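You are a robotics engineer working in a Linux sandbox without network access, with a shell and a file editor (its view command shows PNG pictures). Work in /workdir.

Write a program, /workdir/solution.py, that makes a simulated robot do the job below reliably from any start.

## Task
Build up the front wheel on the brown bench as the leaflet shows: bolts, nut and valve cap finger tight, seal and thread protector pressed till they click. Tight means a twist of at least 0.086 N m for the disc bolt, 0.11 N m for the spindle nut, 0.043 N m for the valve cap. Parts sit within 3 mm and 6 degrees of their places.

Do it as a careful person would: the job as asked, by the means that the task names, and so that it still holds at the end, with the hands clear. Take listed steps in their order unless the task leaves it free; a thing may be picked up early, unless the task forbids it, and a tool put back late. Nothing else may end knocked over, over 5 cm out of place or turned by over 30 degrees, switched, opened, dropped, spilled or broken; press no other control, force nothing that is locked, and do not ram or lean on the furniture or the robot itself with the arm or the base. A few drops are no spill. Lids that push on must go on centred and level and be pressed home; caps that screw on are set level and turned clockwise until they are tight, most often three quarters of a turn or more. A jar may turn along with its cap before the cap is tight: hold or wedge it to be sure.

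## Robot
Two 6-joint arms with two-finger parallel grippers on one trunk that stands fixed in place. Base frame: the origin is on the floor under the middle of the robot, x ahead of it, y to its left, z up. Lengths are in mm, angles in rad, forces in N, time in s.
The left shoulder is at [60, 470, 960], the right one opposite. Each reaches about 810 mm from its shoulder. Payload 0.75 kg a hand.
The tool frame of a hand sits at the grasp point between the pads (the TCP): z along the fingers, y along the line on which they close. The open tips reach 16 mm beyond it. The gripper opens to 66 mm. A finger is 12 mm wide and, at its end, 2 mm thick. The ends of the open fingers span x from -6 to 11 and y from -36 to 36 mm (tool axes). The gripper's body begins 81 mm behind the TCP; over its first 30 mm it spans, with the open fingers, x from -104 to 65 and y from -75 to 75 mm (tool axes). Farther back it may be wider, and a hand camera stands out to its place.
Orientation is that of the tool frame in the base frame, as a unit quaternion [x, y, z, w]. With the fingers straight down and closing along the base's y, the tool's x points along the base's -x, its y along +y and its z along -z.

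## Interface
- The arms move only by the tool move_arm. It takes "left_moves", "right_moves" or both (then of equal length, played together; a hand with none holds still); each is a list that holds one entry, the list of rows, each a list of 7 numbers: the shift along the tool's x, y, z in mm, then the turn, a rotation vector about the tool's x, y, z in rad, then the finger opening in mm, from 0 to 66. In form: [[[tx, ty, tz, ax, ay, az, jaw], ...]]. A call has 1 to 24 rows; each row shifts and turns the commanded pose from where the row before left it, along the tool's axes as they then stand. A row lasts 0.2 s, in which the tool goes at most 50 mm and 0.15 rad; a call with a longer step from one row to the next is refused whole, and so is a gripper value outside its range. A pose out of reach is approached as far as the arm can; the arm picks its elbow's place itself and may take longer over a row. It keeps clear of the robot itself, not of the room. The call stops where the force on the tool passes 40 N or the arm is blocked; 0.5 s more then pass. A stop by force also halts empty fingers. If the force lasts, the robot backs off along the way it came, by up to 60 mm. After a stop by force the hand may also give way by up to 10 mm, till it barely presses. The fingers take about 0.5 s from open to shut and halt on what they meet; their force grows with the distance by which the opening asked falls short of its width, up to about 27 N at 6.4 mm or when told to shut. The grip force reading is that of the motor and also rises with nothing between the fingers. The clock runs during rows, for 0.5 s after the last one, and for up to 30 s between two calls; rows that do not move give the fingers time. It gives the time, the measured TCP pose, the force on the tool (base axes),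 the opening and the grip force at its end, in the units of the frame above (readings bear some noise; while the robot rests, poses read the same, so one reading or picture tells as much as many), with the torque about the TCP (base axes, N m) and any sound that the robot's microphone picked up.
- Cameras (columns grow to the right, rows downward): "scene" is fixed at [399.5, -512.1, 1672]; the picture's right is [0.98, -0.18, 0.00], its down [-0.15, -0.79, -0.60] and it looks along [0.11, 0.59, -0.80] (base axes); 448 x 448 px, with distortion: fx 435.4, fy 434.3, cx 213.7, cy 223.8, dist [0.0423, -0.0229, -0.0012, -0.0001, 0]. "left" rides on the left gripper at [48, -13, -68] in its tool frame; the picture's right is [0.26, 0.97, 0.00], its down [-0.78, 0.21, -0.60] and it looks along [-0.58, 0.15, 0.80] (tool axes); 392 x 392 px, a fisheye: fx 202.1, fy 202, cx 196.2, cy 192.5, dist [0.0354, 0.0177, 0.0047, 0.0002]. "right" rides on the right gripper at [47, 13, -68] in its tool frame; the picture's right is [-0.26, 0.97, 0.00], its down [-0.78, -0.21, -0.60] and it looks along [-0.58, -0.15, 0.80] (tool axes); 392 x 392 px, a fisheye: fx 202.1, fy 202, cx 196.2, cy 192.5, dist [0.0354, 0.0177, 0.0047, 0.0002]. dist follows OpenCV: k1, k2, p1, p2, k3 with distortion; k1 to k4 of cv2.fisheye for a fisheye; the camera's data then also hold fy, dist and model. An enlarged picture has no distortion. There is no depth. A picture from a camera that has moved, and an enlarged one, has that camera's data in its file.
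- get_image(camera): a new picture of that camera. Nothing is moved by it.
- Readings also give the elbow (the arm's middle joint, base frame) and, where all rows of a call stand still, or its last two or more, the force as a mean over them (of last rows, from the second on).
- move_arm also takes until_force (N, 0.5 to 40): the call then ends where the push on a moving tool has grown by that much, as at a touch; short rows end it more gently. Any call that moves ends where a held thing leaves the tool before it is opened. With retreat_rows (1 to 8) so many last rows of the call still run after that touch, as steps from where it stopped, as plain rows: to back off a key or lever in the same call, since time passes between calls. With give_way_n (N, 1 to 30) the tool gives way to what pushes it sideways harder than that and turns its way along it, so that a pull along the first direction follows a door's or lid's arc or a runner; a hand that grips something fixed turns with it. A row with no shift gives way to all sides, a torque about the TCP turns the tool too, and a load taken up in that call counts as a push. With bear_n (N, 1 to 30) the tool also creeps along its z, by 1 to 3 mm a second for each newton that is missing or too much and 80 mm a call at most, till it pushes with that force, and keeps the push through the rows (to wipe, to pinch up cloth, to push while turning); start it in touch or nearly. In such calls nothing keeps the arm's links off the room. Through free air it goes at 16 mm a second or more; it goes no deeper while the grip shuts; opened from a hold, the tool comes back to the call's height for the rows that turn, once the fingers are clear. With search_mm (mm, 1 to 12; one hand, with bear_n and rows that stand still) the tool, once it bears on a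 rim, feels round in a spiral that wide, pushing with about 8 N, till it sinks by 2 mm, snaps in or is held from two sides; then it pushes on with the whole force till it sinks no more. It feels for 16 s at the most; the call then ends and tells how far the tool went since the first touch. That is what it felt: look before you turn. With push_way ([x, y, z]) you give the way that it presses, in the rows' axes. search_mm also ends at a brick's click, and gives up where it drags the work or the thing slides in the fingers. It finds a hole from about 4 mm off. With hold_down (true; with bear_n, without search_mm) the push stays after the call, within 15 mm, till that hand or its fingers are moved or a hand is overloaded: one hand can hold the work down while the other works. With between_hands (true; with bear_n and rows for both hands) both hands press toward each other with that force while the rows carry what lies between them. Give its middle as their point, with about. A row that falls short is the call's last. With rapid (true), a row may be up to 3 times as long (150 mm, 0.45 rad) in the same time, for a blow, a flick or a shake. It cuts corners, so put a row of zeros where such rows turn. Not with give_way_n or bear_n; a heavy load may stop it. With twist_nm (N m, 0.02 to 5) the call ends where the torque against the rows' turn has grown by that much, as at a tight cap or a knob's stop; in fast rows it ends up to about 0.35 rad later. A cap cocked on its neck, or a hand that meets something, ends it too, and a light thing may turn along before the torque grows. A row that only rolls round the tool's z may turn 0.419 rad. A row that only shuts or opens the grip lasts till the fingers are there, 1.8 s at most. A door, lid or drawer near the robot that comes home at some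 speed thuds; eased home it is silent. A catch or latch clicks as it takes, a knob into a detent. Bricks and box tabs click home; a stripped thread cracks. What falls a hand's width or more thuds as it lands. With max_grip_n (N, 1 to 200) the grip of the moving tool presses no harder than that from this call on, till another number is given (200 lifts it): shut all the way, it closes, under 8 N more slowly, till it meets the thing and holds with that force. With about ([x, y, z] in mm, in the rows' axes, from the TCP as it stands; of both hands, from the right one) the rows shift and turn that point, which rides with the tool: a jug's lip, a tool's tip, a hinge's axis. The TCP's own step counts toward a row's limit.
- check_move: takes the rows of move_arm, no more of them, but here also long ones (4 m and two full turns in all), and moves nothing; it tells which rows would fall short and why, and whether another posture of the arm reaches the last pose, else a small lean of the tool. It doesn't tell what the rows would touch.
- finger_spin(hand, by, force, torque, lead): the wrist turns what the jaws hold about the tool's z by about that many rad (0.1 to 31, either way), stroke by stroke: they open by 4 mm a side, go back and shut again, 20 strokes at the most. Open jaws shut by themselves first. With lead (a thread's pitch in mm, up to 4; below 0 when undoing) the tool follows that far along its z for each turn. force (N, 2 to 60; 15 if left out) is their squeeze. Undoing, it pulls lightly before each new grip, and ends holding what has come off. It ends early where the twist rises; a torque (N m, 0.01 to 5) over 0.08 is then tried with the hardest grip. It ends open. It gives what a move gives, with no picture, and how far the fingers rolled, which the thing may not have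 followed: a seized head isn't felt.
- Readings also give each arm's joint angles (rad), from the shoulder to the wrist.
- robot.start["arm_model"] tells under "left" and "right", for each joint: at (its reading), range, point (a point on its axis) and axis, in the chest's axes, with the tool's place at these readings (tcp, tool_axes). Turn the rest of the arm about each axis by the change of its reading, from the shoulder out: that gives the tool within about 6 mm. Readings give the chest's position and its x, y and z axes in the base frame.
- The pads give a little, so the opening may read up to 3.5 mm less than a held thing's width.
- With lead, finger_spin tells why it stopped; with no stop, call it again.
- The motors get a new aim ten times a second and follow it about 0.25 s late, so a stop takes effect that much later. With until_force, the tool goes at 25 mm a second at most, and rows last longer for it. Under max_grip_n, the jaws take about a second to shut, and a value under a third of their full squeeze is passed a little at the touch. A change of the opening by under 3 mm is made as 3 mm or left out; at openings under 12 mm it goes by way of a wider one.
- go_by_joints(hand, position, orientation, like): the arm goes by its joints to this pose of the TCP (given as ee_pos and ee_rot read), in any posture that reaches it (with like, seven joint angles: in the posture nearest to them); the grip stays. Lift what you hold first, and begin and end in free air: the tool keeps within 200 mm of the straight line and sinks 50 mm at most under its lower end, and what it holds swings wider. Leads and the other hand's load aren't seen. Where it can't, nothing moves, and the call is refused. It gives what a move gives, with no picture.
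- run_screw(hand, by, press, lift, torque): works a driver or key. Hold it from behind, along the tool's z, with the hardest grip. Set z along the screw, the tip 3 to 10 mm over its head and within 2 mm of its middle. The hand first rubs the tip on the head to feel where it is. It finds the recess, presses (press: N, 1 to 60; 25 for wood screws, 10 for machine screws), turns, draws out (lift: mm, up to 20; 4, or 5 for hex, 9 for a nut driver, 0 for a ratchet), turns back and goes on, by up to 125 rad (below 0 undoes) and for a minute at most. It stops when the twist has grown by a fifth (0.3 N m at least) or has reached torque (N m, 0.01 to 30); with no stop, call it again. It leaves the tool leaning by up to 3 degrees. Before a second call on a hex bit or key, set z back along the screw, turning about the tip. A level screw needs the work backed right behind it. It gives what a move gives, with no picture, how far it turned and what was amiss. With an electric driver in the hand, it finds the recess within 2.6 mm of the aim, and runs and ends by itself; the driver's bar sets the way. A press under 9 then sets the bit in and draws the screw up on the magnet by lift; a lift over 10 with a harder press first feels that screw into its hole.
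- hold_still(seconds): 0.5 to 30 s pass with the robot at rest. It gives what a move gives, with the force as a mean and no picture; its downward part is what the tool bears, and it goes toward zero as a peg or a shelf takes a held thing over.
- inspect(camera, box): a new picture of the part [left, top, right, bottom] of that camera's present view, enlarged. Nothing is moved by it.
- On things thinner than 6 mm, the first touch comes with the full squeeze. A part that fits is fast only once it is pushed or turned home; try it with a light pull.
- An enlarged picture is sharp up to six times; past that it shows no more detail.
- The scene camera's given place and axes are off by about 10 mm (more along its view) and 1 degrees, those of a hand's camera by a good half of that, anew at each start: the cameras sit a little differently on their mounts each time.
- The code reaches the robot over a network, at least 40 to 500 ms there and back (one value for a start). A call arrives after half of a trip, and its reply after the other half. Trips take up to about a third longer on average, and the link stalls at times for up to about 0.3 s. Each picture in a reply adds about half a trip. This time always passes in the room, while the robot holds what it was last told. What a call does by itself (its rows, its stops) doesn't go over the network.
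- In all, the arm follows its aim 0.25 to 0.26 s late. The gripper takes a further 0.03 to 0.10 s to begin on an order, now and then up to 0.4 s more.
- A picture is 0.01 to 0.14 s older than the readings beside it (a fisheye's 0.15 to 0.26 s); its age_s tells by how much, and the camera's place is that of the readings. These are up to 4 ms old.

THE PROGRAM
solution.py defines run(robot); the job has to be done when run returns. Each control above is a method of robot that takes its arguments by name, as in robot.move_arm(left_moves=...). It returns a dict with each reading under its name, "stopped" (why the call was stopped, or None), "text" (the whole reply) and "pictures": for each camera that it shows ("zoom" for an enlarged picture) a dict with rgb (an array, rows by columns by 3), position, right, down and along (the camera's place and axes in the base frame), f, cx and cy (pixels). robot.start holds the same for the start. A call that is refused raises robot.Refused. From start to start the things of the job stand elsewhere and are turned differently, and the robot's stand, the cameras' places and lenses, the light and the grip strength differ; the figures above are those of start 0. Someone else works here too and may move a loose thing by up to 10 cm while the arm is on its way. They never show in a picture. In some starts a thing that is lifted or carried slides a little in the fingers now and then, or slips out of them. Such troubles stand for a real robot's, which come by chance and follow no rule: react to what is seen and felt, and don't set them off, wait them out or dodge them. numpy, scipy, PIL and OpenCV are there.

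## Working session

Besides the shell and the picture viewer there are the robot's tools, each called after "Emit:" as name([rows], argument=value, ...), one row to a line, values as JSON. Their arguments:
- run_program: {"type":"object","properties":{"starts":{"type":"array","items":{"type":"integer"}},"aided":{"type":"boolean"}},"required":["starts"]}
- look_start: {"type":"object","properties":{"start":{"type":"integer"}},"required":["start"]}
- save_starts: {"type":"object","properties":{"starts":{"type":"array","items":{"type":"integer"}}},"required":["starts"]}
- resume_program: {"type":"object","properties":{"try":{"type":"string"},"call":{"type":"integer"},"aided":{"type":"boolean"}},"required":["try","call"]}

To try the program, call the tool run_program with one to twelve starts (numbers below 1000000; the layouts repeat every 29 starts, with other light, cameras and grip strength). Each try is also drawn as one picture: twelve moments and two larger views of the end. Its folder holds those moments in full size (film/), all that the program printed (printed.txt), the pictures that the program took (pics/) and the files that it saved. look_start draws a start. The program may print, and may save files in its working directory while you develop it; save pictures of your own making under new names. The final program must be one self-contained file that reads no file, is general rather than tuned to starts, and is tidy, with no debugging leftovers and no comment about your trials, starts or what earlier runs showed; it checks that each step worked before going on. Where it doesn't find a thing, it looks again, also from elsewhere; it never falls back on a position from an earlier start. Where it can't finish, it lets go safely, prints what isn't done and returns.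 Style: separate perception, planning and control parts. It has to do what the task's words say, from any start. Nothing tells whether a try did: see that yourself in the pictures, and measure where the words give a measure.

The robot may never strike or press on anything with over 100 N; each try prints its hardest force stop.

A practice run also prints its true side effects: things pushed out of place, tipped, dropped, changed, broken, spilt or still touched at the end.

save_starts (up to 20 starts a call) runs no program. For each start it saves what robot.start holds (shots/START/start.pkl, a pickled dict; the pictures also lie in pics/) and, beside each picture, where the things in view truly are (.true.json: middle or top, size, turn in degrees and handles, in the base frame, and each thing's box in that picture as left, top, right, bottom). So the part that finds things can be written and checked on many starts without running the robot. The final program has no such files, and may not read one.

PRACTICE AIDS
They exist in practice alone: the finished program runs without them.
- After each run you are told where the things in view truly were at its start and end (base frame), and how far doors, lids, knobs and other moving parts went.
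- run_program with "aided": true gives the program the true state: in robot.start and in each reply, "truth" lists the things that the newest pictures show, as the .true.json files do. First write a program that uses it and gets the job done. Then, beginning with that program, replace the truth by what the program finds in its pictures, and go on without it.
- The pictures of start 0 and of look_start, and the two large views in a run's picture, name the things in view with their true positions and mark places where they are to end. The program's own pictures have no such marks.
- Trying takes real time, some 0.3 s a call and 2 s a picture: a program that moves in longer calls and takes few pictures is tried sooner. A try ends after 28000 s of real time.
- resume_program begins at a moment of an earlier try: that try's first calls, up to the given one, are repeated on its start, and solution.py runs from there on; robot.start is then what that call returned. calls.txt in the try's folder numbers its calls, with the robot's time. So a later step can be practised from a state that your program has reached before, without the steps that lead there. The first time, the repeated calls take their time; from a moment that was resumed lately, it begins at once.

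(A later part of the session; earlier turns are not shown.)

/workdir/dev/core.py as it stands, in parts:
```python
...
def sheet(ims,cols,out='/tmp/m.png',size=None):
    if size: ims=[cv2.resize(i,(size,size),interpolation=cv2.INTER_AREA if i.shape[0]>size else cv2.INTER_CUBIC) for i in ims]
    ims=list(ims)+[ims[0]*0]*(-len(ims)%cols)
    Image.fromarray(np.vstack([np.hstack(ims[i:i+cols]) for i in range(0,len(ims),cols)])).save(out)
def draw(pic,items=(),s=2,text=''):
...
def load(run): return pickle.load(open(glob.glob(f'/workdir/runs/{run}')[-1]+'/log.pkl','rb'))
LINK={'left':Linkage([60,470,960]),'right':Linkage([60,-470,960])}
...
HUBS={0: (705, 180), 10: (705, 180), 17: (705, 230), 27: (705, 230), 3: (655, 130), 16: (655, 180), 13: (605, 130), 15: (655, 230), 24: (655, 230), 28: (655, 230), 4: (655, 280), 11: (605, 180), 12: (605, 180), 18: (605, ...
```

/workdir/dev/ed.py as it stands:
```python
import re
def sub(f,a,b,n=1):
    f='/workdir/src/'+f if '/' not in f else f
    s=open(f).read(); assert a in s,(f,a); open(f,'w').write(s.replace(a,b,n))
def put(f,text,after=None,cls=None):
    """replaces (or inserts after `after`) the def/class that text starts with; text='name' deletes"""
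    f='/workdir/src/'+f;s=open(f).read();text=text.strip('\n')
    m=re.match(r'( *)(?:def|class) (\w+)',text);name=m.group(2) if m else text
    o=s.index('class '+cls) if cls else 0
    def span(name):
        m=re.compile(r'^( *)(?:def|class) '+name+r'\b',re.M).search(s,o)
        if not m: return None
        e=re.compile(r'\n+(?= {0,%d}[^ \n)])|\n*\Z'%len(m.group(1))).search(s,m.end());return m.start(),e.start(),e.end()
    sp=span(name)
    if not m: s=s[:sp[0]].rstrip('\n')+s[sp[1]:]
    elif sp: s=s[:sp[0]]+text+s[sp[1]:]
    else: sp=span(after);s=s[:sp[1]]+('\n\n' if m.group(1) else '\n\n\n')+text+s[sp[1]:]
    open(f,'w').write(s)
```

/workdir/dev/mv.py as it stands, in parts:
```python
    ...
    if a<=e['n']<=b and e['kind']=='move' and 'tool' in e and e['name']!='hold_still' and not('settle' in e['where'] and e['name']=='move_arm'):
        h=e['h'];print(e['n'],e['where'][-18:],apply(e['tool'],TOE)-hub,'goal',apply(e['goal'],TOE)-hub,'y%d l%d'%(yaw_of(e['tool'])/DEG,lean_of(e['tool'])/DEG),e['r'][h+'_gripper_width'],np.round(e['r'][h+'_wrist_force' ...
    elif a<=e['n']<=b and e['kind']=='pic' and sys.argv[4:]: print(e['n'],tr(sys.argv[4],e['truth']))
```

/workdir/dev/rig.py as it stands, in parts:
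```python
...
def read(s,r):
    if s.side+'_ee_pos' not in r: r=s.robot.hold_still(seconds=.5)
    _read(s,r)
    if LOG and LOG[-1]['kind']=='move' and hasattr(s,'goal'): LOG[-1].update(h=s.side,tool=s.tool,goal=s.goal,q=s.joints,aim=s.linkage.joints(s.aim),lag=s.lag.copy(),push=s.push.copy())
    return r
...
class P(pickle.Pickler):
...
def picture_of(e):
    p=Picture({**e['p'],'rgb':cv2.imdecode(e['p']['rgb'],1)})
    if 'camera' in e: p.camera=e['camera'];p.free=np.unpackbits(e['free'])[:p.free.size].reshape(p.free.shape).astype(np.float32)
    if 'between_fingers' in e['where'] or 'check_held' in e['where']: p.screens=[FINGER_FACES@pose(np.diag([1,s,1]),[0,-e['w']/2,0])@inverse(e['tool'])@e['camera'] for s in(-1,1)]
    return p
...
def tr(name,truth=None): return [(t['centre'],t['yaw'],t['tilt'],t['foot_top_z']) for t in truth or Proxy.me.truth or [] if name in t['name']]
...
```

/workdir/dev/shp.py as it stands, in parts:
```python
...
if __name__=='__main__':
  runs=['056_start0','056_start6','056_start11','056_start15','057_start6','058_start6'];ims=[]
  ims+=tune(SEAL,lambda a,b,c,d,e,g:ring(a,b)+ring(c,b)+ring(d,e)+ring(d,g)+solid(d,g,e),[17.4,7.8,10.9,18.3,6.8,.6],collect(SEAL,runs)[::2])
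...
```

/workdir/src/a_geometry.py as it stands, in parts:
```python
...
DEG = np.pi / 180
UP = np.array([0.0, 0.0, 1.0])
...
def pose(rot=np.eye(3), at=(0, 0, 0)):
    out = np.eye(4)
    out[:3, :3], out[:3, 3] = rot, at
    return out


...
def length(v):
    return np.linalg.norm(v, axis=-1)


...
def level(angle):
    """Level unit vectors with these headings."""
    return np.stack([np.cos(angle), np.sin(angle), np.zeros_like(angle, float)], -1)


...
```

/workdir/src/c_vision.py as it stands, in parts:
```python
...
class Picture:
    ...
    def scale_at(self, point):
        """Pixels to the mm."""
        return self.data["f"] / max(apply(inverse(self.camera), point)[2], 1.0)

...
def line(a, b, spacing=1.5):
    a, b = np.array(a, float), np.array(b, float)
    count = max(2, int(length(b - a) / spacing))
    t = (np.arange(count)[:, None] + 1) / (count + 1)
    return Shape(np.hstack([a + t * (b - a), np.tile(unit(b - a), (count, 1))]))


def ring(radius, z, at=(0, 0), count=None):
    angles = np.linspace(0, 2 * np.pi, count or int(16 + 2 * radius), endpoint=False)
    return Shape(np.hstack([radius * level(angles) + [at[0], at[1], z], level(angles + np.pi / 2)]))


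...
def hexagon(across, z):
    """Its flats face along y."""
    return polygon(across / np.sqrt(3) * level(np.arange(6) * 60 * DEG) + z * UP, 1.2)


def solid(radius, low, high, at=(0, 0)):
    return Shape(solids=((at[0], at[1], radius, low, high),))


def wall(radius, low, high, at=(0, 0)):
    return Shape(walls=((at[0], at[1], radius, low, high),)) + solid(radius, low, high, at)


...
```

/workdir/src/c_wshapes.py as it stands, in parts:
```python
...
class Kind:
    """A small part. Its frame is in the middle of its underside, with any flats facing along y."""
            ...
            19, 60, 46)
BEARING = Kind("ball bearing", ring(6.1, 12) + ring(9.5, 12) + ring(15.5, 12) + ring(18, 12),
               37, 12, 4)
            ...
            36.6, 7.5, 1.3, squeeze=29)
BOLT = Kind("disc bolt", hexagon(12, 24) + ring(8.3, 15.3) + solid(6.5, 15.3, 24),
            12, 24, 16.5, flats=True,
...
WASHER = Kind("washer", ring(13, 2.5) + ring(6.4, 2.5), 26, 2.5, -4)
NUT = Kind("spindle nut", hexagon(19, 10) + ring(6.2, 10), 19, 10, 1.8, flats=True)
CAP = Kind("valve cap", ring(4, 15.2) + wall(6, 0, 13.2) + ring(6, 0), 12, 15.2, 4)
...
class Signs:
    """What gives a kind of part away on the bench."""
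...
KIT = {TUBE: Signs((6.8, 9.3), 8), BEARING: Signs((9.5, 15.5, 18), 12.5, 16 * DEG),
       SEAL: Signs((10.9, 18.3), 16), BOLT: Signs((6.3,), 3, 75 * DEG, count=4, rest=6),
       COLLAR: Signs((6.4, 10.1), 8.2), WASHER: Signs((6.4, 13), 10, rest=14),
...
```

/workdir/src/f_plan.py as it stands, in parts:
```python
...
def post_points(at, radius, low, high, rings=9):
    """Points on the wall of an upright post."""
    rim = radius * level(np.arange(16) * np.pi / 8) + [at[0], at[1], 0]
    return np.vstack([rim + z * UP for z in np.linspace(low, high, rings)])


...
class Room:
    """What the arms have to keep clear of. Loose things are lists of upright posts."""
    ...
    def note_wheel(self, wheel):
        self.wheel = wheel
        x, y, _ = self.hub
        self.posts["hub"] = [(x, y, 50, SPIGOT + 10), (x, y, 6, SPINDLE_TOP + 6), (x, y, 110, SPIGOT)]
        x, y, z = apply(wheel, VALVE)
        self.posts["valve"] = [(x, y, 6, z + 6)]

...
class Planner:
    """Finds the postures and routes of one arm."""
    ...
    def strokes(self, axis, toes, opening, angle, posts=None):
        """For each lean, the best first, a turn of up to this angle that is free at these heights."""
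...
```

View /tmp/m.png

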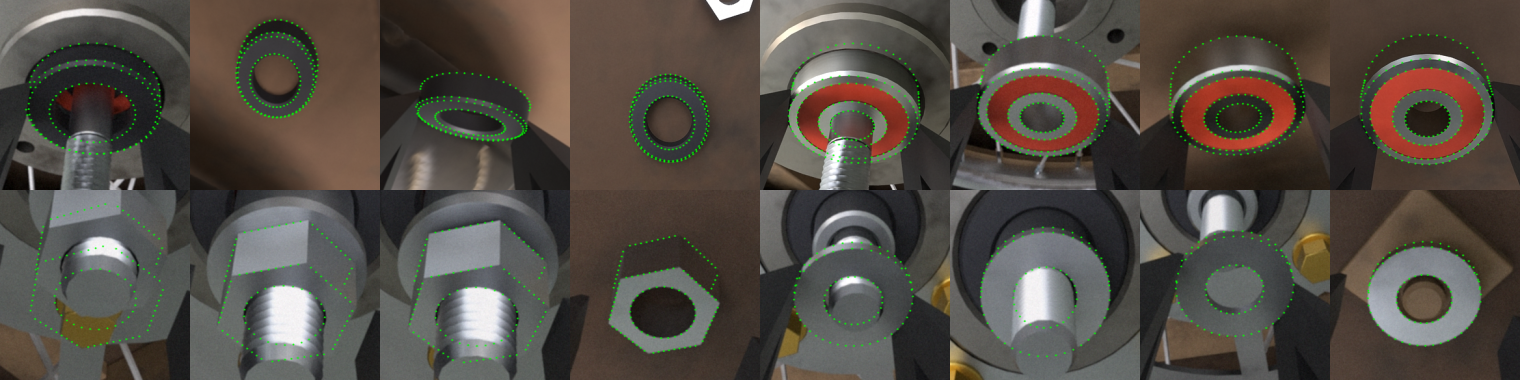

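```bash
cd /workdir/dev && python3 - <<'EOF'
from ed import *
s=open('/workdir/src/c_wshapes.py').read()
a=s.index('BEARING = Kind');b=s.index('BOLT = Kind')
s=s[:a]+'''BEARING = Kind("ball bearing", ring(6.1, 12) + ring(9.5, 12) + ring(15.5, 12) + ring(17.8, 12),
               37, 12, 4, underside=ring(18.5, 0.7) + wall(18.5, 0.7, 11.5))
SEAL = Kind("dust seal", ring(17.4, 7.8) + ring(11.7, 7.8) + ring(18.3, 7.2) + ring(18.3, 1)
            + solid(18.3, 1, 7.2), 36.6, 7.8, 1.3, squeeze=29)
'''+s[b:]
s=s.replace('''NUT = Kind("spindle nut", hexagon(19, 10) + ring(6.2, 10), 19, 10, 1.8, flats=True)''','''NUT = Kind("spindle nut", hexagon(19, 10) + ring(6.2, 10), 19, 10, 1.8, flats=True,
           underside=sum((line(corner, corner + 10 * UP) for corner in 11 * level(SIXTHS)),
                         hexagon(19, 0.2) + solid(9.4, 0.2, 10)))''').replace('Signs((10.9, 18.3), 16)','Signs((11.4, 18.2), 15)')
open('/workdir/src/c_wshapes.py','w').write(s)
sub('c_vision.py','level(np.arange(6) * 60 * DEG)','level(SIXTHS)')
sub('a_geometry.py','UP = np','SIXTHS = np.arange(6) * 60 * DEG\nUP = np')
from rig import *
R=[]
for run in ['056_start0','056_start11','056_start15','056_start6','054_start0']:
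    L=load(run)
    for e in L:
        if e['kind']=='move' and 'q' in e and not any(w in e['where'] for w in('twist','tamp','drag','turn')):
            R.append((e['q'][2],length(np.array(e['r'][e['h']+'_wrist_force'])),'bring' in e['where'] and 'fit_' not in e['where']))
            if e['r']['stopped'] and 'force' in e['r']['stopped']: print(run,e['n'],e['q'],e['r']['stopped'][:200])
R=np.array(R)
for a,b in zip([.3,.45,.55,.65,.75,.9,1.1,1.4],[.45,.55,.65,.75,.9,1.1,1.4,3]):
    m=(R[:,0]>=a)&(R[:,0]<b)
    if m.any(): print(a,m.sum(),np.percentile(R[m,1],[50,90,100]))
for h in sorted(set(HUBS.values()),key=lambda h:np.hypot(h[0]-60,h[1]-470)):
    room=Room();room.note_wheel(pose(at=[*h,865.]));P=Planner(LINK['left'],room);sp=post_points(room.hub,6,SPIGOT,SPINDLE_TOP);o=[]
    for hole in BOLT_HOLES[:3]:
        s=P.strokes(room.hub+hole,(872,900),22,120*DEG,sp)
        o.append('L%.0f %.0f..%.0f'%(s[0].lean/DEG,s[0].first/DEG,s[0].last/DEG) if s else '-')
    print(h,round(np.hypot(h[0]-60,h[1]-470)),o)
EOF
```

```text
056_start11 576 [-0.54  0.98  0.48 -0.04  1.26 -0.92] stopped in row 1 (left hand): the force on the tool passed its limit at 40 N (the readings are from after the stop); the commanded pose is now the measured one
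056_start11 578 [-0.54  0.99  0.56 -0.04  1.21 -0.91] stopped in row 3 (left hand): the force on the tool passed its limit at 40 N (the readings are from after the stop); the commanded pose is now the measured one
056_start11 580 [-0.54  0.98  0.6  -0.05  1.17 -0.91] stopped in row 3 (left hand): the force on the tool passed its limit at 40 N (the readings are from after the stop); the commanded pose is now the measured one
0.3 23 [19.98 28.02 29.43]
0.45 11 [21.9  26.94 27.96]
0.55 30 [26.23 30.16 32.69]
0.65 98 [21.68 30.04 38.86]
0.75 258 [20.4  28.05 32.11]
0.9 291 [16.79 24.09 27.88]
1.1 313 [14.58 20.33 28.88]
1.4 867 [10.76 16.13 25.68]
(555, 280) 530 ['L5 -5..-86', 'L5 -14..-134', 'L5 44..-76']
(555, 230) 550 ['L5 -3..-87', 'L5 -13..-133', 'L5 45..-75']
(605, 330) 563 ['L10 -13..-76', 'L5 -14..-98', 'L5 45..-75']
(555, 180) 574 ['L15 -25..-64', 'L15 -15..-102', 'L5 44..-76']
(605, 280) 577 ['L15 -24..-66', 'L25 -16..-82', 'L5 43..-77']
(605, 230) 596 ['L25 -34..-55', 'L30 -17..-80', 'L15 45..-75']
(605, 180) 617 ['L30 -35..-56', 'L35 -16..-79', 'L25 40..-74']
(655, 280) 625 ['L35 -34..-55', 'L40 -18..-69', 'L35 48..-72']
(655, 230) 642 ['L40 -35..-53', 'L45 -16..-70', 'L25 32..-73']
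(605, 130) 642 ['L35 -36..-54', 'L40 -17..-77', 'L30 22..-74']
(655, 180) 662 ['L45 -36..-54', 'L45 -17..-65', 'L40 28..-74']
(655, 130) 685 ['L50 -37..-55', 'L50 -18..-66', 'L40 12..-72']
(705, 230) 688 ['L50 -37..-52', 'L50 -17..-50', 'L45 28..-74']
(705, 180) 707 ['L50 -34..-43', 'L50 -15..-48', 'L50 18..-72']
```

```bash
cd /workdir/dev
python3 - <<'EOF'
from rig import *
L=load('056_start11');ims=[]
for e in [e for e in L if e['kind']=='pic'][-4:]:
    p=picture_of(e);f=e['fits'][-1];print(e['n'],tr('brake',e['truth']),f[4:],(p.camera@f[3])[:3,3],p.scale_at(e['at']))
    ims.append(draw(p,[(DISC_SHAPE,p.camera@f[3])],1))
sheet(ims,4,size=330)
EOF
```

```text
560 [([521.0, 628.0, 758.0], -65.0, 0, [756.0, 759.0])] (np.float64(0.9794871794871794), np.float64(0.609375)) [510.36 633.96 759.34] 1.087665852601129
570 [([521.0, 628.0, 795.0], -66.0, 1, [792.0, 798.0])] (np.float64(0.8571428571428571), np.float64(0.415625)) [509.09 632.32 796.75] 1.142794621747707
575 [([610.0, 166.0, 947.0], 0.0, 7, [931.0, 963.0])] (np.float64(0.8421052631578947), np.float64(0.415625)) [608.73 172.74 948.62] 1.137251609117439
589 [([610.0, 165.0, 870.0], 0.0, 6, [853.0, 888.0])] (np.float64(0.27312775330396477), np.float64(0.709375)) [623.03 165.65 874.29] 1.7285446274269696
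```

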